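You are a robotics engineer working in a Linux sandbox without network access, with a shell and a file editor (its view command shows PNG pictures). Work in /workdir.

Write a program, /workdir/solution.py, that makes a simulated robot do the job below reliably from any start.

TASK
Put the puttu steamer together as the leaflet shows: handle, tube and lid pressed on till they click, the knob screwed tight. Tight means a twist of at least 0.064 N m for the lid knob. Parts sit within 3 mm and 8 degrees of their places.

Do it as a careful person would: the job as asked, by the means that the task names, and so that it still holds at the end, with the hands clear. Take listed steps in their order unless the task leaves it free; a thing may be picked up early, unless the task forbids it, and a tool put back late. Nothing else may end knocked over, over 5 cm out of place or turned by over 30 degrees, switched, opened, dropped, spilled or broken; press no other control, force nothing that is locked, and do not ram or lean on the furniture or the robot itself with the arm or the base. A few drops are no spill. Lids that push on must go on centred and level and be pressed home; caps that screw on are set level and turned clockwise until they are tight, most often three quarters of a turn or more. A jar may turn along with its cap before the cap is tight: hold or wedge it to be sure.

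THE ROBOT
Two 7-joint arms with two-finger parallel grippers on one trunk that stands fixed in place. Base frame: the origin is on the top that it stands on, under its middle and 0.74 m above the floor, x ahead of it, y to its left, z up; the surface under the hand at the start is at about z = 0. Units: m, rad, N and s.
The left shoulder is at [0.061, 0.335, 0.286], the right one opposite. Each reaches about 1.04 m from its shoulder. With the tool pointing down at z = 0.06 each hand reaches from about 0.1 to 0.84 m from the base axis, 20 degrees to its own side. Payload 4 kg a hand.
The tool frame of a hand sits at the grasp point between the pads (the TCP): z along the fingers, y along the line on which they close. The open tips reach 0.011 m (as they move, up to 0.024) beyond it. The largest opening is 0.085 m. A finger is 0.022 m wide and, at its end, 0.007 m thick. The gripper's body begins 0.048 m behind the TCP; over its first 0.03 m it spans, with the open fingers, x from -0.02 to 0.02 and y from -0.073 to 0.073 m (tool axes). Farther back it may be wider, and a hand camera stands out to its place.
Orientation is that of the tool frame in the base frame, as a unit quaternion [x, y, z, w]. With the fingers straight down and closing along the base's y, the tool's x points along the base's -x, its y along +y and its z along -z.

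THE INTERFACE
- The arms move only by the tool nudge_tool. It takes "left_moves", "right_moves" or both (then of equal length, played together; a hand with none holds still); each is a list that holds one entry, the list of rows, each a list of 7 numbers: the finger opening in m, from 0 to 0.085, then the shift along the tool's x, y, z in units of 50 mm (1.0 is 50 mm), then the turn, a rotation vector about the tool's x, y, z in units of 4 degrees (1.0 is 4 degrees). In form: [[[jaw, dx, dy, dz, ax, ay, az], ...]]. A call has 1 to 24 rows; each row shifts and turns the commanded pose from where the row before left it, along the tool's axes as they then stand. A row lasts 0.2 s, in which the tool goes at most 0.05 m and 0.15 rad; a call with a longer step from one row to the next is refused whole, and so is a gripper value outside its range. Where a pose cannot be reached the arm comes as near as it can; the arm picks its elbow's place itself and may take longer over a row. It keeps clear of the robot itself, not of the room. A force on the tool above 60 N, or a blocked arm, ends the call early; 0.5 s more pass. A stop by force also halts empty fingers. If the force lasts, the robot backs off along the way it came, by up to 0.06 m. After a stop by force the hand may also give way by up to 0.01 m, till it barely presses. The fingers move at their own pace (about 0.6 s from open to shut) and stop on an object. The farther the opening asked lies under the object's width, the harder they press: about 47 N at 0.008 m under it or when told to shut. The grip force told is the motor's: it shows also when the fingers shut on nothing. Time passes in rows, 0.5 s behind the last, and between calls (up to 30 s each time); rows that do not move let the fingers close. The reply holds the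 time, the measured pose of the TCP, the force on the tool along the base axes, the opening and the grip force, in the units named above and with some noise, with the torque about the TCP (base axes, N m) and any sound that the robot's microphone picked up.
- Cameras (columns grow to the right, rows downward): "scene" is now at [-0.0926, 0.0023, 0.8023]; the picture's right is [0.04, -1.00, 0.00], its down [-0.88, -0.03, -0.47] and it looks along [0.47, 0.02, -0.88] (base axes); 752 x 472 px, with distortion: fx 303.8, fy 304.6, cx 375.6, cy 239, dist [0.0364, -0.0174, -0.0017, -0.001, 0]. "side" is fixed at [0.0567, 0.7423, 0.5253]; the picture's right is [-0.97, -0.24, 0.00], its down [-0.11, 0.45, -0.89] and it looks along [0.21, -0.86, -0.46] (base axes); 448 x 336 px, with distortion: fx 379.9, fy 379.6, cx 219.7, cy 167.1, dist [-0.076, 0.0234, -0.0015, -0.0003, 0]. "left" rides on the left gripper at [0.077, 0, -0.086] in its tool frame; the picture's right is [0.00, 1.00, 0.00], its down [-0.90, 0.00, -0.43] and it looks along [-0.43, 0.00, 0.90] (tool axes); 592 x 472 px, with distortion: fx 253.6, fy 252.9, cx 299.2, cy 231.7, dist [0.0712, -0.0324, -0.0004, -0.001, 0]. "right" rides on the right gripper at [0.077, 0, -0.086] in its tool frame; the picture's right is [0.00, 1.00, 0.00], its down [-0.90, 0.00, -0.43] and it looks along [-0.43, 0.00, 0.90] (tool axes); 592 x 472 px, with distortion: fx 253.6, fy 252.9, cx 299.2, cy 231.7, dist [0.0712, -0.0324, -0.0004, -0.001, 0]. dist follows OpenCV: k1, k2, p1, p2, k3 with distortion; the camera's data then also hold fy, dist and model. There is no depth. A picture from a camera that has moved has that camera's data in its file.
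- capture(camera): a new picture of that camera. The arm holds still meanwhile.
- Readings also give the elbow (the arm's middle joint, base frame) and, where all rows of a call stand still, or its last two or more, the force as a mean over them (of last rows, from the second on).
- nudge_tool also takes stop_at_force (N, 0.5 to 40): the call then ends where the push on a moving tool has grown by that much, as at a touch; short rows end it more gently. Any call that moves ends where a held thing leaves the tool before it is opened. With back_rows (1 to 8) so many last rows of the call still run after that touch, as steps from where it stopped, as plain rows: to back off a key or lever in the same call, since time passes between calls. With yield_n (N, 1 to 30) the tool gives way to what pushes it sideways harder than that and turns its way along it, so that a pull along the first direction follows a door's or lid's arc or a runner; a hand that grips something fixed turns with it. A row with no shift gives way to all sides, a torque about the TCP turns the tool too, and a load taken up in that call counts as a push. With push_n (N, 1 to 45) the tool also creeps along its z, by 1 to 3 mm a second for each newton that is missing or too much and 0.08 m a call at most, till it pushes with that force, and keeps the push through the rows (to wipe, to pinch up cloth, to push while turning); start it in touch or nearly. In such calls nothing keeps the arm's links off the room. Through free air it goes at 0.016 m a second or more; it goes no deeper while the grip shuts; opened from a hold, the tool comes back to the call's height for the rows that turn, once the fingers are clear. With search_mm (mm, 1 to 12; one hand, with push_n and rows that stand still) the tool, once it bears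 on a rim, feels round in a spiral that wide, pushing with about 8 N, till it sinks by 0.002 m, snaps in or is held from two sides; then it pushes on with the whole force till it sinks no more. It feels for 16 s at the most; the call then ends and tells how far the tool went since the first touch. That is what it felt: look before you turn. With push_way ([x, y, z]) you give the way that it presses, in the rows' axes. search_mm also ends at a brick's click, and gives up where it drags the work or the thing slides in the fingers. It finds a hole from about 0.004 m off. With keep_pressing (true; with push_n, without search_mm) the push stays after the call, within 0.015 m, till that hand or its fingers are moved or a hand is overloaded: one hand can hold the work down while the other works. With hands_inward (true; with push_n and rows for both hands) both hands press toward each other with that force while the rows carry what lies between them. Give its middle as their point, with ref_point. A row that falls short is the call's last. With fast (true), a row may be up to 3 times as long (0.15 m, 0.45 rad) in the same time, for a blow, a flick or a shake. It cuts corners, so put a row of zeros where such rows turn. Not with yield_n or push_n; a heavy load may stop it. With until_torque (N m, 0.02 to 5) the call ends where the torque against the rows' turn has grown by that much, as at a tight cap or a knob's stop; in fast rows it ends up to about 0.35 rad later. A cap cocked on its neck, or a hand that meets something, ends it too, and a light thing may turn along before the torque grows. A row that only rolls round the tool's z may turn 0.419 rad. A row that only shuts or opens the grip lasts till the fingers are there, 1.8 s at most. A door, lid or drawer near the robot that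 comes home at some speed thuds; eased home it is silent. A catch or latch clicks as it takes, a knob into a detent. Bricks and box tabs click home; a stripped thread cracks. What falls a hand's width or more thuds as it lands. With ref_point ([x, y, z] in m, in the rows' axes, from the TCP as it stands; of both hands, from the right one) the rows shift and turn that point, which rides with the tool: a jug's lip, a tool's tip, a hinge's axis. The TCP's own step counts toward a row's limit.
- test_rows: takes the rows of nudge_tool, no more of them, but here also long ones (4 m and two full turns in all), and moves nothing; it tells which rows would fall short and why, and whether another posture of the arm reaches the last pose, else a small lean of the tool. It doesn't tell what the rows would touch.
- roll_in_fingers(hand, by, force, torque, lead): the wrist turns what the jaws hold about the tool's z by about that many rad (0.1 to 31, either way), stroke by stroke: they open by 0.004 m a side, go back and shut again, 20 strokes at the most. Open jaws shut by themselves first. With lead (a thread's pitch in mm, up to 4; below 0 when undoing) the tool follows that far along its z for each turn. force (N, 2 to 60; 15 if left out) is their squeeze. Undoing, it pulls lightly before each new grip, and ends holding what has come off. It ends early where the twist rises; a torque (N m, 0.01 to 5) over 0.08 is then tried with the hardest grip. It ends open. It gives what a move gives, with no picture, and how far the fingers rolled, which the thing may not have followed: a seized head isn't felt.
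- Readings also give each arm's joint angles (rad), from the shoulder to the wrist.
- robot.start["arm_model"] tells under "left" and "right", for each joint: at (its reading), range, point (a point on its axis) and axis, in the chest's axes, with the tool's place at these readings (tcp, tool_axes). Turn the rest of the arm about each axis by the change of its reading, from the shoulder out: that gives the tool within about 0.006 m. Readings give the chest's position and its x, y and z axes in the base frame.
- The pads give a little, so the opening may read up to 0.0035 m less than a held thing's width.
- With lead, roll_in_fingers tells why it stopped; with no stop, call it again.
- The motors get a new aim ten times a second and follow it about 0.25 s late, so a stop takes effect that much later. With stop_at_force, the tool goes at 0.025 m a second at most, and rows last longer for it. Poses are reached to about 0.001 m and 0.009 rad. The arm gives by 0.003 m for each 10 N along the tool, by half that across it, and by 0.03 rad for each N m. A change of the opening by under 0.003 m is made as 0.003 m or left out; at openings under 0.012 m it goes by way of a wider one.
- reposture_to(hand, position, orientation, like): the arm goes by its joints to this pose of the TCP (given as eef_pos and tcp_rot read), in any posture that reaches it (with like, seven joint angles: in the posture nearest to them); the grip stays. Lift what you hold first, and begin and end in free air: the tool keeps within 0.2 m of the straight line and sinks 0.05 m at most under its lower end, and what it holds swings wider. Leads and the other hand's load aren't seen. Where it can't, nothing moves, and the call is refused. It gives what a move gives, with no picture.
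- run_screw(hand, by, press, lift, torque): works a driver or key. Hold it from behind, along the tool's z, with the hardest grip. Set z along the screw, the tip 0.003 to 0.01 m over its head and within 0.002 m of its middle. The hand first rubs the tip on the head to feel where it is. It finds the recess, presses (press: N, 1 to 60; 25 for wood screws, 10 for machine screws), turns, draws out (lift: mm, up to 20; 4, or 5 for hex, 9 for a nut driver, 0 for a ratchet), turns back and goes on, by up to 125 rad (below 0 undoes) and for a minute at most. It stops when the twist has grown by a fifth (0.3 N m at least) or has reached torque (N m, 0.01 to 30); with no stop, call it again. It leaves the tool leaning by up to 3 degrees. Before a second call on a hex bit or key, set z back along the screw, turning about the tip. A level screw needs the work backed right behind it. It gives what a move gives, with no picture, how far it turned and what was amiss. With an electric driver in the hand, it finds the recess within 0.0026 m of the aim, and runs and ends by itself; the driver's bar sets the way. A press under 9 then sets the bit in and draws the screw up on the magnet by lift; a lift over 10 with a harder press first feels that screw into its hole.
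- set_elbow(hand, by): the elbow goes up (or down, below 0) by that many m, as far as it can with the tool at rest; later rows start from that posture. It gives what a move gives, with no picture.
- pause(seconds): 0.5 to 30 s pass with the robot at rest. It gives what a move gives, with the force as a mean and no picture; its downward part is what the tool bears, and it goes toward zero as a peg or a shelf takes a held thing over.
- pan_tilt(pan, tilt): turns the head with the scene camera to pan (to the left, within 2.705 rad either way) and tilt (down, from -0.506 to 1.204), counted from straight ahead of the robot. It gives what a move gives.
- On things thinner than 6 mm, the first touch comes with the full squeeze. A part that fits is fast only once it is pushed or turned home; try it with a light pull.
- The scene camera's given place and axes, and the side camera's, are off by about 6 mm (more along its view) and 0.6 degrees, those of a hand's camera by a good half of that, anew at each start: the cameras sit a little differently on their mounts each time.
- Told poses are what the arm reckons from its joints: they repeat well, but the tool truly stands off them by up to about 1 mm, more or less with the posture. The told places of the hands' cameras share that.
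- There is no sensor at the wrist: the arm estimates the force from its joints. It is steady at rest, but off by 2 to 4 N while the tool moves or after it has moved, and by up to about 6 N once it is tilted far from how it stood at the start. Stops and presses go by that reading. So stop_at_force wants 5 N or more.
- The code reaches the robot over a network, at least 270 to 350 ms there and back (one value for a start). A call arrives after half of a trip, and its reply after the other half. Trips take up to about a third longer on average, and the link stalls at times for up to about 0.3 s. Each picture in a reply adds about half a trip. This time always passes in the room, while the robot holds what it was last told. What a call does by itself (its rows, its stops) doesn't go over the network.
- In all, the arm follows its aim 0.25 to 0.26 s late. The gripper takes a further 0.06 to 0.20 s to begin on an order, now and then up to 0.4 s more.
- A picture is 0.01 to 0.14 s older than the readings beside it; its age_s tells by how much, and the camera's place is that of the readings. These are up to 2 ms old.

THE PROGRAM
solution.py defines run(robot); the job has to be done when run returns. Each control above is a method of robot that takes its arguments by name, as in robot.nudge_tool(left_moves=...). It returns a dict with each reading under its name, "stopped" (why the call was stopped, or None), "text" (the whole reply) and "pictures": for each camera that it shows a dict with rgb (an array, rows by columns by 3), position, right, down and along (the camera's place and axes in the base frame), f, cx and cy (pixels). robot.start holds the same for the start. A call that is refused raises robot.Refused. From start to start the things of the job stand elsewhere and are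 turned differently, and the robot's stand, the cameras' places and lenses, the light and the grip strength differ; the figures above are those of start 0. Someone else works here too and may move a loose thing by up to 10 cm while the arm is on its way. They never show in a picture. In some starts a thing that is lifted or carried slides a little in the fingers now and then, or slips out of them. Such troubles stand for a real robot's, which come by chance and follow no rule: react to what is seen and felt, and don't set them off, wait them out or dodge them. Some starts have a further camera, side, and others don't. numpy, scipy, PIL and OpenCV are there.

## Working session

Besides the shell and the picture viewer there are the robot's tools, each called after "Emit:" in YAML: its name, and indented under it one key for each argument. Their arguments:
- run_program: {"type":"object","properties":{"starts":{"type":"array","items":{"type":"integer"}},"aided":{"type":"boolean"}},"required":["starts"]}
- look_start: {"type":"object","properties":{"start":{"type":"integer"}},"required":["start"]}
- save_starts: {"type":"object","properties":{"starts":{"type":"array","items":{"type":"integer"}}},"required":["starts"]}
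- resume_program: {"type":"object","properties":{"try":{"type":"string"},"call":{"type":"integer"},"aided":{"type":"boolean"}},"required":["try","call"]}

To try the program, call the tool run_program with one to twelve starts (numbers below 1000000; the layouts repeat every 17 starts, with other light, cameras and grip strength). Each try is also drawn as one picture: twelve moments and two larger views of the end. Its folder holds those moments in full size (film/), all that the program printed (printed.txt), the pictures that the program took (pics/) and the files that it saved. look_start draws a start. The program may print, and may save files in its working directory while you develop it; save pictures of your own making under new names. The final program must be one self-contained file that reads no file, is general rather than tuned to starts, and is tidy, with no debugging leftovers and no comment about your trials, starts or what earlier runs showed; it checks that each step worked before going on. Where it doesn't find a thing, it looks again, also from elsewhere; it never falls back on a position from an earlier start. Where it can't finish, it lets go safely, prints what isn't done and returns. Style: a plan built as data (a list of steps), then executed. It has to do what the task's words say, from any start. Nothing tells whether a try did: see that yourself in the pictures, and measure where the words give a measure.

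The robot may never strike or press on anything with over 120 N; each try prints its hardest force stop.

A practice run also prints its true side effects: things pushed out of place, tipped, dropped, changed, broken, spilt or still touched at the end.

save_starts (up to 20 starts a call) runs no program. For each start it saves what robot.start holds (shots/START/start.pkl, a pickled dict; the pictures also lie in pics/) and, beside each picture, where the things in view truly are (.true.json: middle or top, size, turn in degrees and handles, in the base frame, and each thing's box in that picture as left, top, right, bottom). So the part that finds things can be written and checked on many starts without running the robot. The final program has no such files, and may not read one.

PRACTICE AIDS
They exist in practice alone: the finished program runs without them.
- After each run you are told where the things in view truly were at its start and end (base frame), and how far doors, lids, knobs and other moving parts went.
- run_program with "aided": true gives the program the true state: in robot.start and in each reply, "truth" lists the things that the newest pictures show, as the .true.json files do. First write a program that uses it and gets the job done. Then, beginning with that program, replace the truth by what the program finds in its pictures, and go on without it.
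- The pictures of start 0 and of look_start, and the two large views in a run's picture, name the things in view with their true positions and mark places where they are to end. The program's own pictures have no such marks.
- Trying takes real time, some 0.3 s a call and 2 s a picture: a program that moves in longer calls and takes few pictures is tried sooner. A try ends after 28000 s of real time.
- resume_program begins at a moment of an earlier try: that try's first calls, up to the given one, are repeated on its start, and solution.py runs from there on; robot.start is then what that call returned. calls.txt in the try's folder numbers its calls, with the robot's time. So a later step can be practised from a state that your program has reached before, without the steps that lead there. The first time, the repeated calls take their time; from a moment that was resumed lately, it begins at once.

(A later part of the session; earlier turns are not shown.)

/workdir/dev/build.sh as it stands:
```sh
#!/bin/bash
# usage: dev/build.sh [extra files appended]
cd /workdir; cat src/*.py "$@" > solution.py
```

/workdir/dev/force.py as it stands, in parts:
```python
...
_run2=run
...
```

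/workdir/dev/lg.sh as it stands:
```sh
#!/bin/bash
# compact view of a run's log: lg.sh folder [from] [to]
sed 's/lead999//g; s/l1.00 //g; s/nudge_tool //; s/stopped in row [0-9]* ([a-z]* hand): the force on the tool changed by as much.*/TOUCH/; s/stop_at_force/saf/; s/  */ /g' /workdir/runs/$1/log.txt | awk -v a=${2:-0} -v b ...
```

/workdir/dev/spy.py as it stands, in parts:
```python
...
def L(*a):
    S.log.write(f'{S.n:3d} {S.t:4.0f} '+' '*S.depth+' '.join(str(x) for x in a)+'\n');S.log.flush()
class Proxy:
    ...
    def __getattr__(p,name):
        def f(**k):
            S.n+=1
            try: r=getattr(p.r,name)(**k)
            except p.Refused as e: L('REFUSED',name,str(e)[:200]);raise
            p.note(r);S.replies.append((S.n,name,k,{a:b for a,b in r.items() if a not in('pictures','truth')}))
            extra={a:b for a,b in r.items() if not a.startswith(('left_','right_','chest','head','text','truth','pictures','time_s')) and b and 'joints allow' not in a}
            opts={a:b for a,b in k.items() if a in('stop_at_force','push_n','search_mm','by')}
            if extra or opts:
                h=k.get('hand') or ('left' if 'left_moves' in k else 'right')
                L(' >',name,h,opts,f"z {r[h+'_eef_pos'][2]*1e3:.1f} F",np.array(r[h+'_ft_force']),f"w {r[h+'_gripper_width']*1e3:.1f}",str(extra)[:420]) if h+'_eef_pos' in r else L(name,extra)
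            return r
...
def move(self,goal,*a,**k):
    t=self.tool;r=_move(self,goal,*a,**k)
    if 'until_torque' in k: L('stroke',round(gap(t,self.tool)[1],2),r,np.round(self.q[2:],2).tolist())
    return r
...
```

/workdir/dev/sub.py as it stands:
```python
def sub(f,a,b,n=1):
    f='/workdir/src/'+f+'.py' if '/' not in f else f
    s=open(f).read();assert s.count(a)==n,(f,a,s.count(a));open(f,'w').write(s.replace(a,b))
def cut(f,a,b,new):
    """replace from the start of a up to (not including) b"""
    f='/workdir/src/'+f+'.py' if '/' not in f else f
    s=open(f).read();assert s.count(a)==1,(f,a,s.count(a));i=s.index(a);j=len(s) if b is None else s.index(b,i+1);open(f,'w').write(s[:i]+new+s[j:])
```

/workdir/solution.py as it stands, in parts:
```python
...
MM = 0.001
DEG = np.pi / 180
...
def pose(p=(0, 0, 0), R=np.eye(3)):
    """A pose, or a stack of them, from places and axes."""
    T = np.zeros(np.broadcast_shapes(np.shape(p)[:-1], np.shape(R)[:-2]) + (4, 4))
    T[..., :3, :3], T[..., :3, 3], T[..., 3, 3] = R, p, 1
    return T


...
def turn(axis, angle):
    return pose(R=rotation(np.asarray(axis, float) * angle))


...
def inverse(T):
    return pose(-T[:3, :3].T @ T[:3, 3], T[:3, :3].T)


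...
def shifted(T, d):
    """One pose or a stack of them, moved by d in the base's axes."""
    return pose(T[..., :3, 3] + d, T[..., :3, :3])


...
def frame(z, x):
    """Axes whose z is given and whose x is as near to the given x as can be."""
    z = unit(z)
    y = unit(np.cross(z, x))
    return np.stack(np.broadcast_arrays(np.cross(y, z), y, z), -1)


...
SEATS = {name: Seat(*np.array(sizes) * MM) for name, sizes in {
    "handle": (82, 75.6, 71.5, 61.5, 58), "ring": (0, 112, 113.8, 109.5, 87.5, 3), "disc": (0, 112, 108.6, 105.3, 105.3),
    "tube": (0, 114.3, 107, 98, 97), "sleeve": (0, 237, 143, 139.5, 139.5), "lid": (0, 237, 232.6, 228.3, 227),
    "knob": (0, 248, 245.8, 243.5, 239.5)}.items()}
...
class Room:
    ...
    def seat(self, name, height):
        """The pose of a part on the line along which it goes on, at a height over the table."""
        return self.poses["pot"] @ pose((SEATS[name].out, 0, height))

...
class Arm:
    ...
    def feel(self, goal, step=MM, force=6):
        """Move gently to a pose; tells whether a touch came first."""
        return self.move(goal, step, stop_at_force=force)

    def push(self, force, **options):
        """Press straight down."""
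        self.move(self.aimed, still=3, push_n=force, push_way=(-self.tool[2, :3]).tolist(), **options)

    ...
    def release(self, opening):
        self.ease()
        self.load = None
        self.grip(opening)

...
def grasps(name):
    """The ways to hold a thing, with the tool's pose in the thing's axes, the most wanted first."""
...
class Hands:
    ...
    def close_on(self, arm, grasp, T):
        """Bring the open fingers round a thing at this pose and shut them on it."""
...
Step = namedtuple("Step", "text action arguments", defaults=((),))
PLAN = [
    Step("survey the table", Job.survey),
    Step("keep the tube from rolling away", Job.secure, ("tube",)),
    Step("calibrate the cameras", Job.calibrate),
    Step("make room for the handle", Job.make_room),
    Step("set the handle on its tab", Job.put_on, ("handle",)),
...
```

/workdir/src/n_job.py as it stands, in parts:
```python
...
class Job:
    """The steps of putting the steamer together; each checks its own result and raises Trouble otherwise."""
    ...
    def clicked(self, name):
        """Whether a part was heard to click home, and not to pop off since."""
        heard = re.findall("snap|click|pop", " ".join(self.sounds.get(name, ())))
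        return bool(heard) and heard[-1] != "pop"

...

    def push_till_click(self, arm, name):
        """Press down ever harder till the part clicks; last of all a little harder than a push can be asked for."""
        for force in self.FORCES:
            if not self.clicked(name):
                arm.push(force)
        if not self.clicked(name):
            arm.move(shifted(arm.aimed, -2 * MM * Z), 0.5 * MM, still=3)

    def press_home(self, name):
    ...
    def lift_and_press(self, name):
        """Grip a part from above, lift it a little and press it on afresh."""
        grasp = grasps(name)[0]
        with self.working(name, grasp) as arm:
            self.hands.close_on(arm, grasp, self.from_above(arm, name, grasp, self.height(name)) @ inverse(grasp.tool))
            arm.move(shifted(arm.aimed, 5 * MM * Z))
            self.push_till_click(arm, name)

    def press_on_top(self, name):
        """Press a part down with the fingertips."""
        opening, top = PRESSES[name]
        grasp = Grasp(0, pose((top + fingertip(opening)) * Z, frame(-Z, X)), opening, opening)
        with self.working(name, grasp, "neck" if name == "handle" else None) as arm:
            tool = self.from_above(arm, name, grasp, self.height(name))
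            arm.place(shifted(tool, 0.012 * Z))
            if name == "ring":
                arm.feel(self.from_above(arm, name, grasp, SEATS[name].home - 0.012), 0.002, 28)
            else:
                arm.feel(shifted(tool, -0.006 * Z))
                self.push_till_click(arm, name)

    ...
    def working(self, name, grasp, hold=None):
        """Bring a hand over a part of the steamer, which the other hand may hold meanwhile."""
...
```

Emit:
run_program:
  starts: [68,51]
  aided: true

```text
start 68: the program ran to its end; ended at 759 s after 395 calls; force stops 0; side effects: none; picture: runs/039_start68/film.png
truly, at the start (base frame, m): puttu pot middle [0.234, -0.038, 0.056], turned -108.0 degrees; gasket ring middle [0.334, 0.18, 0.015], turned 72.0 degrees; steam disc middle [0.249, 0.257, 0.023], turned -41.0 degrees; wooden grip sleeve middle [0.435, -0.218, 0.039], turned 47.0 degrees; puttu tube middle [0.453, 0.073, 0.028], turned -77.0 degrees; tube lid middle [0.373, -0.331, 0.021], turned 37.0 degrees; lid knob middle [0.293, -0.267, 0.021], turned -111.0 degrees; pot handle middle [0.21, -0.313, 0.021], turned -178.0 degrees; puttu steamer leaflet middle [0.609, -0.179, 0.133], turned -85.0 degrees; parts board middle [0.324, -0.257, 0.005], turned -89.0 degrees; parts board middle [0.338, 0.238, 0.005], turned -93.0 degrees
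truly, at the end (base frame, m): puttu pot middle [0.237, -0.038, 0.056], turned -108.0 degrees; gasket ring middle [0.334, 0.18, 0.015], turned 72.0 degrees; steam disc middle [0.249, 0.257, 0.023], turned -41.0 degrees; wooden grip sleeve middle [0.435, -0.218, 0.039], turned 47.0 degrees; puttu tube middle [0.241, -0.027, 0.167], turned 162.0 degrees; tube lid middle [0.241, -0.027, 0.238], turned 67.0 degrees; lid knob middle [0.241, -0.027, 0.251], turned -111.0 degrees; pot handle middle [0.21, -0.313, 0.021], turned -178.0 degrees
The steamer is put together.

start 51: the program ran to its end; ended at 845 s after 427 calls; force stops 1, the hardest at 60 N; side effects: none; picture: runs/039_start51/film.png
truly, at the start (base frame, m): puttu pot middle [0.234, -0.038, 0.056], turned -108.0 degrees; gasket ring middle [0.334, 0.18, 0.015], turned 72.0 degrees; steam disc middle [0.249, 0.257, 0.023], turned -41.0 degrees; wooden grip sleeve middle [0.435, -0.218, 0.039], turned 47.0 degrees; puttu tube middle [0.453, 0.073, 0.028], turned -77.0 degrees; tube lid middle [0.373, -0.331, 0.021], turned 37.0 degrees; lid knob middle [0.293, -0.267, 0.021], turned -111.0 degrees; pot handle middle [0.21, -0.313, 0.021], turned -178.0 degrees; puttu steamer leaflet middle [0.609, -0.179, 0.133], turned -85.0 degrees; parts board middle [0.338, 0.237, 0.005], turned -93.0 degrees; parts board middle [0.324, -0.257, 0.005], turned -89.0 degrees
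truly, at the end (base frame, m): puttu pot middle [0.288, 0.055, 0.056], turned -112.0 degrees; gasket ring middle [0.334, 0.18, 0.015], turned 72.0 degrees; steam disc middle [0.249, 0.257, 0.023], turned -41.0 degrees; wooden grip sleeve middle [0.435, -0.218, 0.039], turned 47.0 degrees; puttu tube middle [0.292, 0.066, 0.167], turned 163.0 degrees; tube lid middle [0.292, 0.066, 0.238], turned 120.0 degrees; lid knob middle [0.292, 0.066, 0.251], turned -111.0 degrees; pot handle middle [0.21, -0.313, 0.021], turned -178.0 degrees
TUBE: the left arm stopped: stopped in row 4 (left hand): the force on the tool passed its limit at 60 N (the readings are from after the stop); the commanded pose is now the measured one
The steamer is put together.
```

```bash
cd /workdir && for r in 039_start68 039_start51; do echo "### $r"; n=$(grep "===== TUBE" runs/$r/log.txt | head -1 | awk '{print $1}'); W=150 dev/lg.sh $r $n | grep -v "find\|meas\| \. \|gauge\|stroke 2.3\|'push_n': 8} z 27. *.* {}" | head -120; done
```

```text
### 039_start68
102 203 inspect tube cpu61
102 203 examine #28 tube cpu61
102 203 = True [ 0. 0. 97.]
102 203 ===== TUBE cpu61
102 203 press_on_top tube cpu61
108 213 confirm #29 pot cpu61
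110 220 > right {'saf': 6} z 259.7 F [-1.8 0.6 1.2] w 42.4 {'stopped': "TOUCH
111 222 > right {'push_n': 12} z 260.1 F [-2.8 -1.5 12. ] w 38.8 {}
112 224 > right {'push_n': 20} z 260.0 F [-4. -2.3 19.4] w 39.2 {}
113 225 > right {'push_n': 28} z 259.9 F [-5.3 -3.5 27.6] w 39.6 {}
114 227 > right {'push_n': 36} z 259.7 F [-6.6 -4.9 36. ] w 40.4 {}
115 228 > right {'push_n': 45} z 259.5 F [-8.2 -6.7 46.6] w 41.2 {}
119 236 ===== lid cpu61
119 236 locate lid cpu61
134 266 confirm #38 lid cpu70
136 270 > right {'saf': 9} z 32.7 F [-1.5 -0.8 1.2] w 82.0 {}
137 272 held right w58.8/58.8 lean0 tilt0 off [-0.4 -0.1 -0.1]
150 294 engage right cpu71
156 302 > right {'saf': 5} z 254.4 F [-1.3 0.6 0.2] w 58.8 {}
160 307 > right {'saf': 6} z 251.7 F [-1. 0.6 2.8] w 58.8 {'stopped': "TOUCH
161 308 > right {'push_n': 12} z 251.3 F [-1.8 -1.3 11.9] w 58.8 {}
162 310 > right {'push_n': 20} z 250.1 F [-2.3 -3.8 19.1] w 58.8 {'heard': 'snap'}
168 315 inspect lid cpu71
168 315 examine #42 lid cpu71
168 315 = True [ 0. 0. 227.]
168 315 ===== POP cpu71
174 325 confirm #43 pot cpu72
176 329 > left {'saf': 9} z 123.1 F [-1.1 -2. 2.2] w 80.4 {}
177 331 held left w51.6/52.0 lean70 tilt70 off [-0. 0.1 0.6]
182 335 confirm #44 pot cpu72
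184 339 > right {'saf': 9} z 249.7 F [0.6 1.9 1.9] w 82.8 {}
185 341 held right w58.8/58.8 lean0 tilt0 off [ 0.2 -0.1 -0.4]
196 356 > right {'saf': 6} z 249.5 F [-2.2 0.6 -0.9] w 58.8 {'stopped': "TOUCH
196 356 POP ['snap']
202 366 ===== set the knob on its stud cpu72
202 366 locate knob cpu72
220 403 confirm #50 knob cpu77
222 407 > left {'saf': 9} z 44.3 F [-2.1 2.5 0.5] w 46.0 {}
223 408 held left w25.6/26.0 lean0 tilt1 off [-0. 0.7 0.3]
232 425 engage left cpu80
238 433 > left {'saf': 5} z 281.1 F [-0.7 1.1 -0.7] w 25.6 {}
246 440 inspect knob cpu81
246 440 examine #54 knob cpu81
246 440 = True [ 0. 0. 242.5]
246 440 ===== screw the knob tight cpu81
252 450 confirm #55 pot cpu82
254 454 > right {'saf': 9} z 123.8 F [ 1.4 -0.1 1.4] w 80.4 {}
255 456 held right w51.2/52.0 lean70 tilt70 off [-0.3 -0. -0.3]
260 460 confirm #56 pot cpu82
264 471 > left {'saf': 9} z 274.9 F [-0.9 0.4 1.4] w 46.4 {}
265 472 held left w26.0/26.0 lean0 tilt0 off [ 0.1 -0.4 0.3]
329 650 > left {'push_n': 8} z 275.7 F [-0.8 0.5 0.7] w 25.6 {'stopped': 'stopped in row 20 (left hand): the torque grew by the amount asked; the comm
329 650 stroke 1.73 True [-0.54, 1.66, 0.16, 1.23, 0.39]
333 660 > left {'push_n': 8} z 275.5 F [-1. -0.4 0.4] w 25.6 {'stopped': 'stopped in row 3 (left hand): the torque grew by the amount asked; the comma
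333 660 stroke 0.14 True [-0.25, 1.67, 0.07, 1.22, -1.11]
337 664 > left {'push_n': 8} z 275.4 F [-0.9 -0.7 -0.1] w 26.0 {'stopped': 'stopped in row 3 (left hand): the torque grew by the amount asked; the com
337 664 stroke 0.07 True [-0.24, 1.67, 0.07, 1.22, -1.18]
341 670 > left {'push_n': 8} z 275.5 F [-1.5 0.2 0.7] w 26.0 {'stopped': 'stopped in row 3 (left hand): the torque grew by the amount asked; the comma
341 670 stroke 0.09 True [-0.25, 1.67, 0.07, 1.22, -1.16]
346 678 inspect knob cpu83
355 694 examine #57 knob cpu83
355 694 = True [ 0. 0. 239.5]
355 694 ===== TOP cpu83
355 694 press_on_top lid cpu83
360 700 confirm #58 pot cpu84
362 707 > right {'saf': 6} z 263.2 F [0.3 2.4 3.1] w 37.6 {'stopped': "TOUCH
363 708 > right {'push_n': 12} z 263.0 F [-0.7 0.8 11. ] w 38.0 {}
364 710 > right {'push_n': 20} z 262.7 F [-2.2 -1.4 21.3] w 38.4 {}
365 712 > right {'push_n': 28} z 262.5 F [-2.9 -2.3 27.7] w 38.8 {}
366 714 > right {'push_n': 36} z 262.8 F [-5.9 -5.8 35.1] w 35.6 {}
367 716 > right {'push_n': 45} z 262.6 F [-6.4 -7.1 44.7] w 36.4 {}
373 725 lift_and_press lid cpu84
378 730 confirm #59 pot cpu84
380 734 > right {'saf': 9} z 249.1 F [-0.9 2.4 1.1] w 82.0 {}
381 736 held right w58.4/58.8 lean0 tilt0 off [0.7 0.2 0.5]
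383 738 > right {'push_n': 12} z 249.7 F [-2.2 -1.7 12.6] w 58.4 {}
384 740 > right {'push_n': 20} z 249.6 F [-3. -3.3 19.5] w 58.4 {}
385 741 > right {'push_n': 28} z 245.5 F [-2.5 -3.9 24.4] w 58.4 {}
386 743 > right {'push_n': 36} z 234.6 F [-0.2 -0.6 22.8] w 58.0 {}
387 745 > right {'push_n': 45} z 214.6 F [ 2.4 1.8 21. ] w 58.8 {}
393 754 ===== take the hands clear cpu84
395 759 PRINT The steamer is put together.
395 759 rss 297 cpu 84.098802988
### 039_start51
106 217 inspect tube cpu58
106 217 examine #28 tube cpu58
106 217 = True [ 0. 0. 97.]
106 217 ===== TUBE cpu59
106 217 press_on_top tube cpu59
115 234 confirm #29 pot cpu59
119 243 > left {'saf': 6} z 260.0 F [ 0.4 -1. -0.2] w 42.0 {'stopped': "TOUCH
120 244 > left {'push_n': 12} z 259.8 F [-1.8 0.9 12.1] w 42.3 {}
121 246 > left {'push_n': 20} z 259.6 F [-3. 1.2 20. ] w 42.9 {}
122 248 > left {'push_n': 28} z 251.2 F [ 0. -2.8 7.3] w 44.4 {}
123 250 > left {'push_n': 36} z 224.1 F [0.4 0.1 3.2] w 46.4 {}
124 252 > left {'push_n': 45} z 215.1 F [ 1.1 -3. -0.3] w 45.5 {'stopped': 'stopped in row 4 (left hand): the force on the tool passed its limit at 60
125 253 > left {} z 216.7 F [ 0.1 -1.7 1.6] w 52.5 {'stops so far': '1, the hardest at 60 N'}
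126 255 > left {} z 267.0 F [ 0.4 -0.5 0.3] w 52.5 {'stops so far': '1, the hardest at 60 N'}
127 256 > left {} z 287.0 F [ 0.9 -0.9 -2.7] w 52.5 {'stops so far': '1, the hardest at 60 N'}
127 256 !! TROUBLE the left arm stopped: stopped in row 4 (left hand): the force on the tool passed its limit at 60 N (the readings are from after the
127 256 PRINT TUBE: the left arm stopped: stopped in row 4 (left hand): the force on the tool passed its limit at 60 N (the readings are from after th
127 256 recover cpu59
127 256 locate pot cpu59
128 258 > reposture_to left {} z 285.5 F [-0.5 -1.1 -2.9] w 52.5 {'stops so far': '1, the hardest at 60 N'}
129 259 > pause right {} z 530.0 F [0.5 1.1 0.4] w 85.3 {'stops so far': '1, the hardest at 60 N'}
131 265 > reposture_to left {} z 269.2 F [-0.6 -1. -0.4] w 52.5 {'stops so far': '1, the hardest at 60 N'}
132 267 > pause right {} z 530.0 F [0.5 1. 0.4] w 85.3 {'stops so far': '1, the hardest at 60 N'}
133 267 press_on_top tube cpu68
134 274 > left {} z 269.3 F [ 0.4 -2. -1.1] w 42.3 {'stops so far': '1, the hardest at 60 N'}
135 276 > reposture_to left {} z 312.0 F [ 1.2 -2.2 -2. ] w 42.3 {'stops so far': '1, the hardest at 60 N'}
136 277 > left {} z 311.9 F [ 1. -2.3 -2. ] w 42.3 {'stops so far': '1, the hardest at 60 N'}
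137 278 > pause right {} z 530.0 F [0.5 1.1 0.4] w 85.3 {'stops so far': '1, the hardest at 60 N'}
138 278 confirm #32 pot cpu68
139 281 > left {} z 271.0 F [ 1. -1.8 -0.5] w 42.3 {'stops so far': '1, the hardest at 60 N'}
140 285 > left {'saf': 6} z 259.9 F [0.3 1. 0.9] w 42.3 {'stopped': "TOUCH
141 286 > left {'push_n': 12} z 259.8 F [-1.6 3.7 13. ] w 42.9 {'stops so far': '1, the hardest at 60 N'}
142 288 > left {'push_n': 20} z 259.8 F [-3.5 0.4 20.2] w 40.0 {'stops so far': '1, the hardest at 60 N'}
143 290 > left {'push_n': 28} z 259.8 F [-4. 1.2 27. ] w 40.3 {'stops so far': '1, the hardest at 60 N'}
144 291 > left {'push_n': 36} z 259.6 F [-5.6 2.6 37. ] w 41.2 {'stops so far': '1, the hardest at 60 N'}
145 293 > left {'push_n': 45} z 259.5 F [-7.4 3.9 44.8] w 41.5 {'stops so far': '1, the hardest at 60 N'}
146 295 > left {} z 259.4 F [-7.9 4.8 49.5] w 42.0 {'stops so far': '1, the hardest at 60 N'}
147 296 > left {} z 259.7 F [-2.5 1.2 26.7] w 40.3 {'stops so far': '1, the hardest at 60 N'}
148 298 > left {} z 260.0 F [ 1.8 -1.2 -0.8] w 52.5 {'stops so far': '1, the hardest at 60 N'}
149 300 > left {} z 288.4 F [ 1.7 -0.9 -0.9] w 52.5 {'stops so far': '1, the hardest at 60 N'}
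149 300 ===== lid cpu68
149 300 locate lid cpu68
150 303 > reposture_to right {} z 104.0 F [1.4 0. 1.3] w 85.3 {'stops so far': '1, the hardest at 60 N'}
151 304 > pause right {} z 104.3 F [1.5 0. 1.2] w 85.3 {'stops so far': '1, the hardest at 60 N'}
153 309 > reposture_to right {} z 95.2 F [-1.2 0.3 0.1] w 85.3 {'stops so far': '1, the hardest at 60 N'}
154 310 > pause right {} z 95.1 F [-1.5 0.4 -0.2] w 85.3 {'stops so far': '1, the hardest at 60 N'}
156 317 > right {} z 95.1 F [-1.5 0.3 -0.1] w 82.1 {'stops so far': '1, the hardest at 60 N'}
157 319 > reposture_to right {} z 82.7 F [-0.2 -0.1 0.1] w 82.1 {'stops so far': '1, the hardest at 60 N'}
158 320 > right {} z 82.9 F [-0.1 -0.2 0. ] w 82.1 {'stops so far': '1, the hardest at 60 N'}
159 322 > pause right {} z 82.9 F [-0.1 -0.2 0.1] w 82.1 {'stops so far': '1, the hardest at 60 N'}
160 322 confirm #40 lid cpu73
161 323 > right {} z 54.5 F [-0.4 0.5 1.2] w 82.1 {'stops so far': '1, the hardest at 60 N'}
162 325 > right {'saf': 9} z 32.3 F [-0.5 0.3 1.3] w 82.1 {'stops so far': '1, the hardest at 60 N'}
163 327 > right {} z 33.0 F [0.3 1.1 0.9] w 58.3 {'stops so far': '1, the hardest at 60 N'}
163 327 held right w58.3/58.8 lean0 tilt0 off [-0. 0. -0.1]
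164 329 > right {} z 63.3 F [ 0.1 -0.9 -1.1] w 58.3 {'stops so far': '1, the hardest at 60 N'}
165 331 > right {} z 103.6 F [ 0.1 0.5 -0.8] w 58.3 {'stops so far': '1, the hardest at 60 N'}
166 334 > reposture_to left {} z 401.0 F [-0.3 -0.5 -0.7] w 52.5 {'stops so far': '1, the hardest at 60 N'}
167 336 > reposture_to left {} z 530.1 F [ 0.5 -4.3 -1.3] w 52.5 {'stops so far': '1, the hardest at 60 N'}
168 338 > reposture_to right {} z 204.6 F [ 0.2 0.4 -0.3] w 58.3 {'stops so far': '1, the hardest at 60 N'}
169 341 > reposture_to right {} z 362.4 F [-0.1 0.2 -1.3] w 58.3 {'stops so far': '1, the hardest at 60 N'}
170 342 > reposture_to right {} z 301.8 F [ 0.5 0.1 -0.1] w 58.3 {'stops so far': '1, the hardest at 60 N'}
171 344 > pause right {} z 302.0 F [ 0.5 0. -0.1] w 58.3 {'stops so far': '1, the hardest at 60 N'}
173 349 > reposture_to left {} z 334.9 F [-0.1 -0.2 0.3] w 52.5 {'stops so far': '1, the hardest at 60 N'}
174 352 > reposture_to left {} z 282.4 F [ 1.9 -0.5 -3.6] w 52.5 {'stops so far': '1, the hardest at 60 N'}
175 353 > pause right {} z 302.0 F [ 0.5 0.1 -0.1] w 58.3 {'stops so far': '1, the hardest at 60 N'}
176 353 engage right cpu76
177 356 > right {} z 266.3 F [-1.1 0.5 0.6] w 58.3 {'stops so far': '1, the hardest at 60 N'}
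178 357 > pause right {} z 265.4 F [-0.8 0.4 0.2] w 58.3 {'stops so far': '1, the hardest at 60 N'}
181 359 > right {} z 262.4 F [-1. 0.1 1.2] w 58.3 {'stops so far': '1, the hardest at 60 N'}
182 362 > right {'saf': 5} z 254.1 F [-0.8 0.3 0.7] w 58.3 {'stops so far': '1, the hardest at 60 N'}
183 363 > pause right {} z 254.3 F [-0.8 0.4 0.6] w 58.3 {'stops so far': '1, the hardest at 60 N'}
186 366 > right {'saf': 6} z 251.1 F [-0.1 0.5 2.3] w 58.3 {'stopped': "TOUCH
187 368 > right {'push_n': 12} z 250.9 F [-1.2 -1.3 10.6] w 58.3 {'stops so far': '1, the hardest at 60 N'}
188 370 > right {'push_n': 20} z 250.9 F [-1.7 -2.5 18.9] w 58.3 {'stops so far': '1, the hardest at 60 N'}
189 371 > right {'push_n': 28} z 245.4 F [-1.8 -4.2 23.3] w 58.3 {'stops so far': '1, the hardest at 60 N'}
190 373 > right {'push_n': 36} z 236.8 F [-0.8 -3.3 26.1] w 58.0 {'heard': 'snap', 'stops so far': '1, the hardest at 60 N'}
191 374 > right {} z 236.8 F [ 0.8 -1. 15. ] w 58.0 {'stops so far': '1, the hardest at 60 N'}
192 376 > right {} z 236.7 F [-0.3 -0.8 -0.3] w 82.9 {'stops so far': '1, the hardest at 60 N'}
193 377 > right {} z 271.5 F [ 0.8 0. -0.8] w 82.9 {'stops so far': '1, the hardest at 60 N'}
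194 378 > right {} z 275.9 F [0.3 0.9 0.3] w 82.9 {'stops so far': '1, the hardest at 60 N'}
195 379 > right {} z 280.5 F [-0.8 0.6 0.5] w 82.9 {'stops so far': '1, the hardest at 60 N'}
196 381 > pause right {} z 280.4 F [-0.8 0.7 0.5] w 82.9 {'stops so far': '1, the hardest at 60 N'}
198 381 inspect lid cpu76
198 381 examine #44 lid cpu76
198 381 = True [ 0. 0. 227.]
198 381 ===== POP cpu77
199 384 > left {} z 282.3 F [ 2. -0.5 -3.5] w 80.3 {'stops so far': '1, the hardest at 60 N'}
200 387 > reposture_to left {} z 139.8 F [ 4.4 0.3 -1.7] w 80.3 {'stops so far': '1, the hardest at 60 N'}
201 388 > left {} z 139.7 F [ 4.6 0.4 -1.8] w 80.3 {'stops so far': '1, the hardest at 60 N'}
202 389 > pause right {} z 280.4 F [-0.8 0.6 0.6] w 82.9 {'stops so far': '1, the hardest at 60 N'}
203 389 confirm #45 pot cpu77
204 391 > left {} z 129.8 F [ 1.8 1.3 -2.2] w 80.3 {'stops so far': '1, the hardest at 60 N'}
205 393 > left {'saf': 9} z 122.4 F [ 2.9 0.7 -2.1] w 80.3 {'stops so far': '1, the hardest at 60 N'}
206 395 > left {} z 122.7 F [ 2.2 0.7 -2.1] w 51.6 {'stops so far': '1, the hardest at 60 N'}
206 395 held left w51.6/52.0 lean70 tilt70 off [ 0.1 -0.5 -0. ]
207 396 > right {} z 280.4 F [-0.7 0.6 0.7] w 82.9 {'stops so far': '1, the hardest at 60 N'}
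208 398 > reposture_to right {} z 302.4 F [ 0.3 -0.2 -0.4] w 82.9 {'stops so far': '1, the hardest at 60 N'}
209 398 > right {} z 302.0 F [ 0.3 -0.2 -0.5] w 82.9 {'stops so far': '1, the hardest at 60 N'}
210 400 > pause right {} z 302.0 F [ 0.3 -0.2 -0.4] w 82.9 {'stops so far': '1, the hardest at 60 N'}
211 400 confirm #46 pot cpu77
212 402 > right {} z 270.4 F [0.3 0.4 0.3] w 82.9 {'stops so far': '1, the hardest at 60 N'}
213 403 > right {} z 272.2 F [-1.3 0.9 1.1] w 82.9 {'stops so far': '1, the hardest at 60 N'}
214 404 > right {} z 270.4 F [-1.5 0.8 1. ] w 82.9 {'stops so far': '1, the hardest at 60 N'}
215 406 > right {'saf': 9} z 248.3 F [0.6 0.3 2. ] w 82.9 {'stops so far': '1, the hardest at 60 N'}
216 408 > right {} z 248.9 F [0.4 0.9 1.7] w 58.3 {'stops so far': '1, the hardest at 60 N'}
216 408 held right w58.3/58.8 lean0 tilt0 off [ 0.2 -0.3 0.3]
217 409 > right {} z 249.0 F [0.6 0.5 1.5] w 58.3 {'stops so far': '1, the hardest at 60 N'}
218 410 > right {} z 249.9 F [-0.1 0.8 2.7] w 58.9 {'stops so far': '1, the hardest at 60 N'}
219 412 > right {} z 248.6 F [ 1.1 -0.5 1.2] w 58.3 {'stops so far': '1, the hardest at 60 N'}
220 412 > right {} z 248.4 F [-1.5 0.3 0.2] w 58.3 {'stops so far': '1, the hardest at 60 N'}
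221 414 > right {} z 250.4 F [-0.8 0.6 3.4] w 58.9 {'stops so far': '1, the hardest at 60 N'}
222 415 > right {} z 248.3 F [ 1. 1.6 -0.1] w 58.3 {'stops so far': '1, the hardest at 60 N'}
223 417 > right {} z 249.1 F [ 0.1 -0.1 0.1] w 58.3 {'stops so far': '1, the hardest at 60 N'}
224 418 > right {} z 249.6 F [ 0.7 -0.8 2.5] w 59.2 {'stops so far': '1, the hardest at 60 N'}
225 420 > right {} z 248.1 F [-0.3 1.7 -0.4] w 58.3 {'stops so far': '1, the hardest at 60 N'}
226 422 > right {} z 248.2 F [ 0.8 1.4 -0.1] w 58.3 {'stops so far': '1, the hardest at 60 N'}
227 424 > right {'saf': 6} z 248.1 F [ 1.1 -1. 2.5] w 58.3 {'stops so far': '1, the hardest at 60 N'}
227 424 POP ['snap']
228 426 > right {} z 245.0 F [0.1 0.2 0.9] w 82.1 {'stops so far': '1, the hardest at 60 N'}
```

```bash
cd /workdir && W=200 dev/lg.sh 039_start51 0 140 | grep -a "pot s\|TROUBLE\|=====" | cut -c1-170 | tail -22; grep -n -A14 "def mount(" src/f_room.py; grep -ah "heard" runs/03[2-7]_start*/log.txt | grep -a snap | sed 's/.*\({.push_n.: [0-9]*}\|{.stop_at_force.: [0-9]*}\|{}\) z \([0-9]*\).* w \([0-9]*\).*/\1 w\3/' | sed 's/w5[012]$/tube/; s/w5[789]$/lid/; s/w[0-3]$/handle/' | sort | uniq -c | sort -k4
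```

```text
 3 3 find #1 pot 3 -> pot s0.41 w0.11 l0.57 ev111 @[225.4 -15.1 56. ] e[-4.2 3.5] yaw-118.7
 7 8 ===== keep the tube from rolling away cpu4
 7 8 ===== calibrate the cameras cpu4
 53 100 meas #7 pot 8 -> pot s0.25 w0.18 l0.50 ev-534 lead20 @[281.5 61.5 55.8] e[-2. -2.2] yaw+178.2
 53 100 . pot s0.37 w0.28 l0.50 ev586 lead20 @[283.4 63.3 56.2] e[ 0.3 -0.6] yaw+180.0 9
 53 100 meas #8 pot 8 -> pot s0.40 w0.29 l0.57 ev959 lead421 @[276.3 41.3 56.1] e[ 0.2 -0.7] yaw+0.3
 53 100 . pot s0.40 w0.30 l0.57 ev1052 lead421 @[276.3 41.2 56.1] e[ 0.2 -0.8] yaw+0.3 9
 53 100 ===== tube cpu54
 83 187 . tube s0.48 w0.46 ev406 @[280.8 51.3 227.1] e[-0.2 -0.7 0.1] tilt 0.9/1.0 | pot s0.33 w0.33 ev39 @[276.6 41. 56.2] e[ 0.6 -1. ] yaw+0.3 2
 87 191 . tube s0.45 w0.41 ev340 @[280.3 52. 190.9] e[ 0.3 -1. -0.1] tilt 0.1/0.0 | pot s0.31 w0.30 ev13 @[276.6 41. 56.2] e[ 0.5 -1. ] yaw+0.3 2
 92 197 . tube s0.50 w0.49 ev443 @[280. 52.3 179.7] e[ 0. -0.7 0.7] tilt 0.1/0.0 | pot s0.38 w0.35 ev83 @[276.5 41.1 56.3] e[ 0.4 -0.9] yaw+0.3 2
106 217 . pot s0.21 w0.13 ev-127 @[276.3 41.2 56.2] e[ 0. -1.1] yaw-3.3 2
106 217 . pot s0.32 w0.32 ev16 @[276.9 40.8 56.3] e[-0.2 -1.2] yaw+0.8 | tube s0.52 w0.51 ev379 @[280.3 51.9 167.3] e[ 0.3 -1.1 0.3] tilt 0.1/0.0 2
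106 217 . pot s0.19 w0.19 ev-95 @[273.8 42.5 56.2] e[ 0.1 -1.2] yaw-18.4 | tube s0.37 w0.34 ev121 @[280.2 51.7 172.1] e[ 0.2 -1.3 5.1] tilt 0.0/0.0 2
106 217 . pot s0.29 w0.29 ev-11 @[275.4 41.7 56.3] e[-0.1 -1. ] yaw-8.0 | tube s0.30 w0.25 ev2 @[280.2 51.7 179.6] e[ 0.2 -1.3 12.6] tilt 0.0/0.0 2
106 217 . pot s0.27 w0.27 ev-30 @[275.2 41.8 56.3] e[-0.1 -1. ] yaw-9.1 | tube s0.28 w0.23 ev-30 @[280.2 51.7 184.7] e[ 0.2 -1.3 17.7] tilt 0.0/0.0 2
106 217 ===== TUBE cpu59
115 234 . pot s0.56 w0.56 ev356 @[277.1 40.5 118.7] e[-0. -1.5] yaw+0.7 1
127 256 !! TROUBLE the left arm stopped: stopped in row 4 (left hand): the force on the tool passed its limit at 60 N (the readings are from after the stop); the commande
130 259 meas #30 pot 1 -> pot s0.58 w0.58 l0.34 ev428 lead46 @[283.8 51.9 118.5] e[-0.3 -1.1] yaw+0.4
133 267 meas #31 pot 2 -> pot s0.50 w0.43 l0.37 ev643 @[283.6 52.3 118.5] e[-0.4 -0.6] yaw+0.2
138 278 . pot s0.58 w0.58 ev387 @[283.7 52. 118.5] e[-0.2 -0.9] yaw+0.3 1
35:    def mount(self, name, place):
36-        """Count a part to the steamer, at a place in the pot's axes, or (with None) no longer."""
37-        self.poses.pop(name, None)
38-        self.mounted.pop(name, None)
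39-        if place is not None:
40-            self.mounted[name] = place
41-        self.steamer = Shape(SHAPES["pot"], *(Moved(SHAPES[n], T) for n, T in self.mounted.items()))
42-
43-    def note(self, name, T):
44-        """Take a better pose of a thing; a round part keeps its turn about its own axis, which does not show."""
45-        old = self.poses[name][:3, :3]
46-        self.poses[name] = pose(T[:3, 3], swing(old[:, 2], T[:3, 2]) @ old) if name in ROUND else T
47-
48-    def mount_if_on(self, name, T):
49-        """Count a part to the steamer if at this pose it is on its way home; tells whether it is."""
      1 {} w46
      1 {} w82
      2 {'push_n': 45} handle
      4 {'push_n': 20} handle
      9 {'push_n': 28} handle
     14 {'push_n': 36} handle
      2 {'push_n': 12} lid
      2 {'push_n': 36} lid
      2 {'push_n': 45} lid
     13 {'push_n': 28} lid
     14 {'push_n': 20} lid
      3 {'push_n': 45} tube
      5 {'push_n': 20} tube
      7 {'push_n': 36} tube
     14 {'push_n': 28} tube
      1 {'push_n': 28} w40
      1 {'push_n': 28} w42
```

View /workdir/runs/039_start51/film.png

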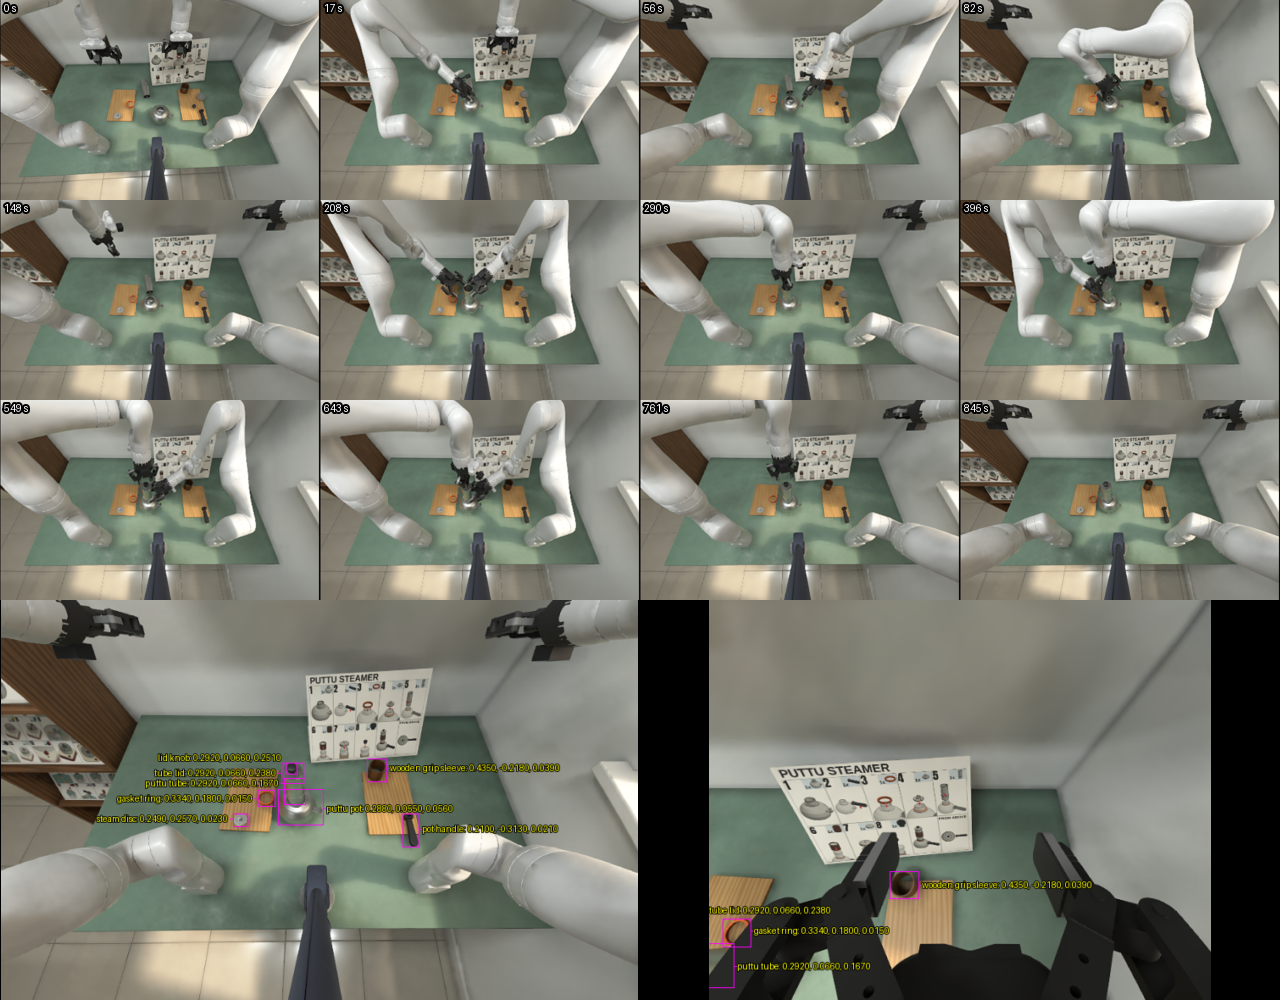

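```bash
cd /workdir && for f in runs/03[2-7]_start*/log.txt; do grep -a -B5 "heard': 'snap" $f | grep -a "push_n" | awk -v f=$(basename $(dirname $f)) '{s=$0; match(s,/push_n.: [0-9]+/); p=substr(s,RSTART+9,RLENGTH-9); match(s,/ z [0-9.]+/); z=substr(s,RSTART+3,RLENGTH-3); match(s,/F \[[^]]*\]/); F=substr(s,RSTART+3,RLENGTH-4); n=split(F,a," "); match(s,/ w [0-9.]+/); w=substr(s,RSTART+3,RLENGTH-3); line=line " " p ":" z "/" a[n]; if (s ~ /snap/) { if (w>30 && (p>=36 || w<45)) print f, "w" w, line; line="" } }'; done
```

```text
032_start22 w51.1  12:201.1/11.6 20:201.1/18. 28:200.9/26.6 36:199.2/31.5 45:191.1/34.4
032_start33 w51.1  12:207.0/9.6 20:206.9/19.6 28:206.6/27. 36:205.6/34.6
032_start33 w58.1  12:251.4/11.6 20:251.3/20. 28:247.0/24.3 36:237.2/25.2
033_start42 w51.2  12:202.8/10.6 20:202.7/18.7 28:202.3/26.5 36:199.8/31.5
034_start36 w50.7  12:197.6/10.5 20:197.4/20. 28:194.6/23.3 36:185.9/25. 45:179.7/37.8
034_start39 w40.8  12:260.4/12. 20:260.1/19.9 28:259.2/28.5
034_start51 w50.8  12:202.2/11.2 20:202.1/18.6 28:201.9/27. 36:200.5/34.4
037_start55 w58.9  12:251.6/11. 20:251.5/20.3 28:246.0/19.6 36:234.3/25.9 45:219.3/25.8
037_start57 w50.7  12:213.7/11.6 20:213.5/19.7 28:212.8/25.4 36:212.4/34.2 45:194.7/34.4
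037_start58 w51.6  12:202.4/12. 20:202.3/19.5 28:202.2/27. 36:196.9/24.9
037_start61 w50.8  12:201.6/10.5 20:201.5/19.1 28:201.2/27.6 36:200.1/33.8
037_start63 w51.3  12:200.0/9.8 20:199.9/19.2 28:199.8/26.7 36:198.9/34.1
037_start63 w58.0  12:250.4/12.1 20:250.3/18.4 28:246.2/23.1 36:235.4/25.9
037_start64 w42.5  12:260.3/12.8 20:261.3/22.8 28:259.0/26.4
037_start64 w57.6  12:251.2/12.3 20:251.1/17.9 28:246.2/21.4 36:231.3/20.6 45:217.5/34.6
037_start68 w51.2  12:202.7/11.5 20:202.5/20.7 28:202.4/27.7 36:201.6/34.
```

```bash
cd /workdir && for r in 034_start39 037_start64; do echo "## $r"; n=$(grep -a "===== press the tube on" runs/$r/log.txt | head -1 | awk '{print $1}'); W=120 dev/lg.sh $r $((n-22)) $((n+22)) | grep -a " > \|=====\|held"; done; grep -a -h "held .* w5[012].*/52" runs/03[2-7]*/log.txt | grep -av "lean70\|lean80" | sed 's/.*lean\([0-9]*\).*/\1/' | sort -n | uniq -c
```

```text
## 034_start39
375 750 > left {'saf': 5} z 211.4 F [ 1.4 -0.5 0.1] w 51.6 {}
379 754 > left {'saf': 8} z 201.3 F [ 0.1 0. -1.5] w 51.6 {}
380 756 > left {'saf': 6} z 200.5 F [ 0.3 -0.1 0.8] w 51.6 {'stopped': "TOUCH
381 758 > left {'push_n': 12} z 200.3 F [ 0.1 0.5 11.9] w 51.6 {}
382 759 > left {'push_n': 20} z 200.1 F [ 2.3 1.1 20.3] w 51.6 {}
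383 761 > left {'push_n': 28} z 199.5 F [ 1.9 0.6 27.7] w 51.6 {}
384 763 > left {'push_n': 36} z 195.3 F [ 2.5 -1.5 29.9] w 51.6 {}
385 764 > left {'push_n': 45} z 183.4 F [ 2.3 -1.1 27.7] w 51.6 {}
392 773 ===== press the tube on till it clicks cpu117
401 791 > left {'saf': 6} z 260.4 F [-0.8 -0.8 1.6] w 41.6 {'stopped': "TOUCH
402 793 > left {'push_n': 12} z 260.4 F [-1.1 0.3 12. ] w 42.1 {}
403 794 > left {'push_n': 20} z 260.1 F [-1.5 0.7 19.9] w 42.9 {}
404 797 > left {'push_n': 28} z 259.2 F [-3.4 3.8 28.5] w 40.8 {'heard': 'snap'}
405 798 > left {} z 259.2 F [ 0.1 -0.3 0.7] w 42.1 {'stopped': 'stopped in row 1 (left hand): the held thing left the to
## 037_start64
364 692 > left {'saf': 5} z 210.8 F [ 0.6 -1.3 0.8] w 51.7 {}
368 696 > left {'saf': 8} z 202.2 F [ 1.6 -0.5 0.9] w 51.7 {}
369 698 > left {'saf': 6} z 200.4 F [ 1.2 -2.7 3. ] w 51.7 {'stopped': "TOUCH
370 700 > left {'push_n': 12} z 200.3 F [ 2. -1.9 13.1] w 51.7 {}
371 701 > left {'push_n': 20} z 200.2 F [ 2.8 -1.3 20.9] w 51.7 {}
372 703 > left {'push_n': 28} z 199.9 F [ 3. -1. 26.8] w 51.7 {}
373 704 > left {'push_n': 36} z 196.3 F [ 0.7 -3.1 31.3] w 51.7 {}
374 706 > left {'push_n': 45} z 184.3 F [ 0.5 -0.8 29.3] w 51.7 {}
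381 715 ===== press the tube on till it clicks cpu109
390 733 > right {'saf': 6} z 260.5 F [0.9 0.4 1.6] w 42.5 {'stopped': "TOUCH
391 735 > right {'push_n': 12} z 260.3 F [ 1.1 -1.2 12.8] w 43.2 {}
392 737 > right {'push_n': 20} z 261.3 F [ 2.5 -6.1 22.8] w 34.4 {}
393 739 > right {'push_n': 28} z 259.0 F [-1.3 -5.7 26.4] w 42.5 {'heard': 'snap'}
394 741 > right {} z 259.5 F [ 0.2 -1.1 2.2] w 40.3 {'stopped': 'stopped in row 1 (right hand): the held thing left the 
      1 45
     20 60
     11 75
      5 90
```

```bash
cd /workdir && PYTHONPATH=dev python - <<'EOF'
from sub import *
sub('src/n_job.py','''        if not self.clicked(name):
            self.press_on_top(name)
        if name == "lid" and not self.clicked(name):
            self.lift_and_press(name)
''','''        if name in ("tube", "lid") and not self.clicked(name):
            self.lift_and_press(name)
        if not self.clicked(name):
            self.press_on_top(name)
''')
sub('src/n_job.py','''        grasp = grasps(name)[0]
        with self.working(name, grasp) as arm:
            self.hands.close_on(arm, grasp, self.from_above''','''        grasp = next(grasp for grasp in grasps(name) if grasp.tool[2, 2] < -0.99)
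        with self.working(name, grasp) as arm:
            self.hands.close_on(arm, grasp, self.from_above''')
sub('src/n_job.py','''    def push_till_click(self, arm, name):
        """Press down ever harder till the part clicks; last of all a little harder than a push can be asked for."""
        for force in self.FORCES:
            if not self.clicked(name):
                arm.push(force)
        if not self.clicked(name):
            arm.move(shifted(arm.aimed, -2 * MM * Z), 0.5 * MM, still=3)
''','''    def push_till_click(self, arm, name, way=0.04):
        """Press down ever harder till the part clicks or the fingers have slid down by this way."""
        lowest = arm.tool[2, 3] - way
        for force in self.FORCES:
            if self.clicked(name) or arm.tool[2, 3] < lowest:
                return
            arm.push(force)
        if not self.clicked(name) and arm.tool[2, 3] > lowest:  # a little harder than a push can be asked for
            arm.move(shifted(arm.aimed, -2 * MM * Z), 0.5 * MM, still=3)
''')
sub('src/n_job.py','''                arm.feel(shifted(tool, -0.006 * Z))
                self.push_till_click(arm, name)''','''                arm.feel(shifted(tool, -0.006 * Z))
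                self.push_till_click(arm, name, way=7 * MM)''')
sub('dev/spy.py',"and b and 'joints allow' not in a}","and b and 'joints allow' not in a and 'so far' not in a}")
EOF
grep -a -h -A8 "===== press the handle" runs/037*/log.txt | head -0
for f in runs/03[47]_start*/log.txt; do awk '/===== press the handle/{p=1} /===== set the gasket/{p=0} p' $f | grep -a " > " | grep -a " w [0-9]\.[0-9] " | sed 's/.* z \([0-9.]*\) .*/\1/' | tr '\n' ' '; echo; done | cut -c1-120
cat > dev/pop.py <<'EOF'


# ==== practice only: short plan; tube and lid are let go unlatched, and the lid is popped (after force.py) ====
_ptc=Job.push_till_click
def ptc(self,arm,name,*a,**k):
    if not arm.load: _ptc(self,arm,name,*a,**k)
Job.push_till_click=ptc
def _pop(job):
    room=job.room;grasp=grasps('lid')[0]
    with job.working('lid',grasp,'stack') as arm:
        tool=pose(room.seat('lid',SEATS['lid'].home)[:3,3]+grasp.tool[:3,3],frame(-Z,arm.tool[:3,0]))
        job.hands.close_on(arm,grasp,tool@inverse(grasp.tool))
        pivot=pose(room.seat('lid',0.232)[:3,3],tool[:3,:3])
        for deg in (4,8,0,-4,-8,0,5,10,13,0,-10,-13,0):
            if job.clicked('lid'): arm.move(pivot@turn(X,deg*DEG)@inverse(pivot)@tool)
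        arm.move(tool);arm.feel(shifted(tool,-4*MM*Z));L('POP',job.sounds['lid']);arm.release(grasp.opening)
def run(robot):
    PLAN[3:-3]=[Step('tube',Job.put_on,('tube',)),Step('TUBE',Job.press_home,('tube',)),Step('lid',Job.put_on,('lid',)),Step('LID',Job.press_home,('lid',)),Step('POP',_pop)]
    _run2(robot)
EOF
dev/build.sh dev/spy.py dev/force.py dev/pop.py && python -c "import ast;ast.parse(open('solution.py').read())"
```

```text
106.3 106.1 106.0 105.2 
105.1 104.9 104.0 

104.8 104.6 104.5 104.4 103.6 
105.2 105.0 104.9 104.1 
105.6 105.4 105.3 105.1 104.2 
105.0 104.8 104.7 104.0 
105.8 105.6 105.5 104.5 
105.3 105.1 105.0 104.2 
105.3 105.1 104.0 
105.4 104.9 104.8 104.1 
105.2 105.0 104.9 104.8 104.1 
106.0 105.9 105.8 105.7 104.5 
105.0 104.8 104.7 104.7 103.6 
105.1 104.9 104.8 104.7 104.0 
105.2 105.0 104.9 104.0 
```

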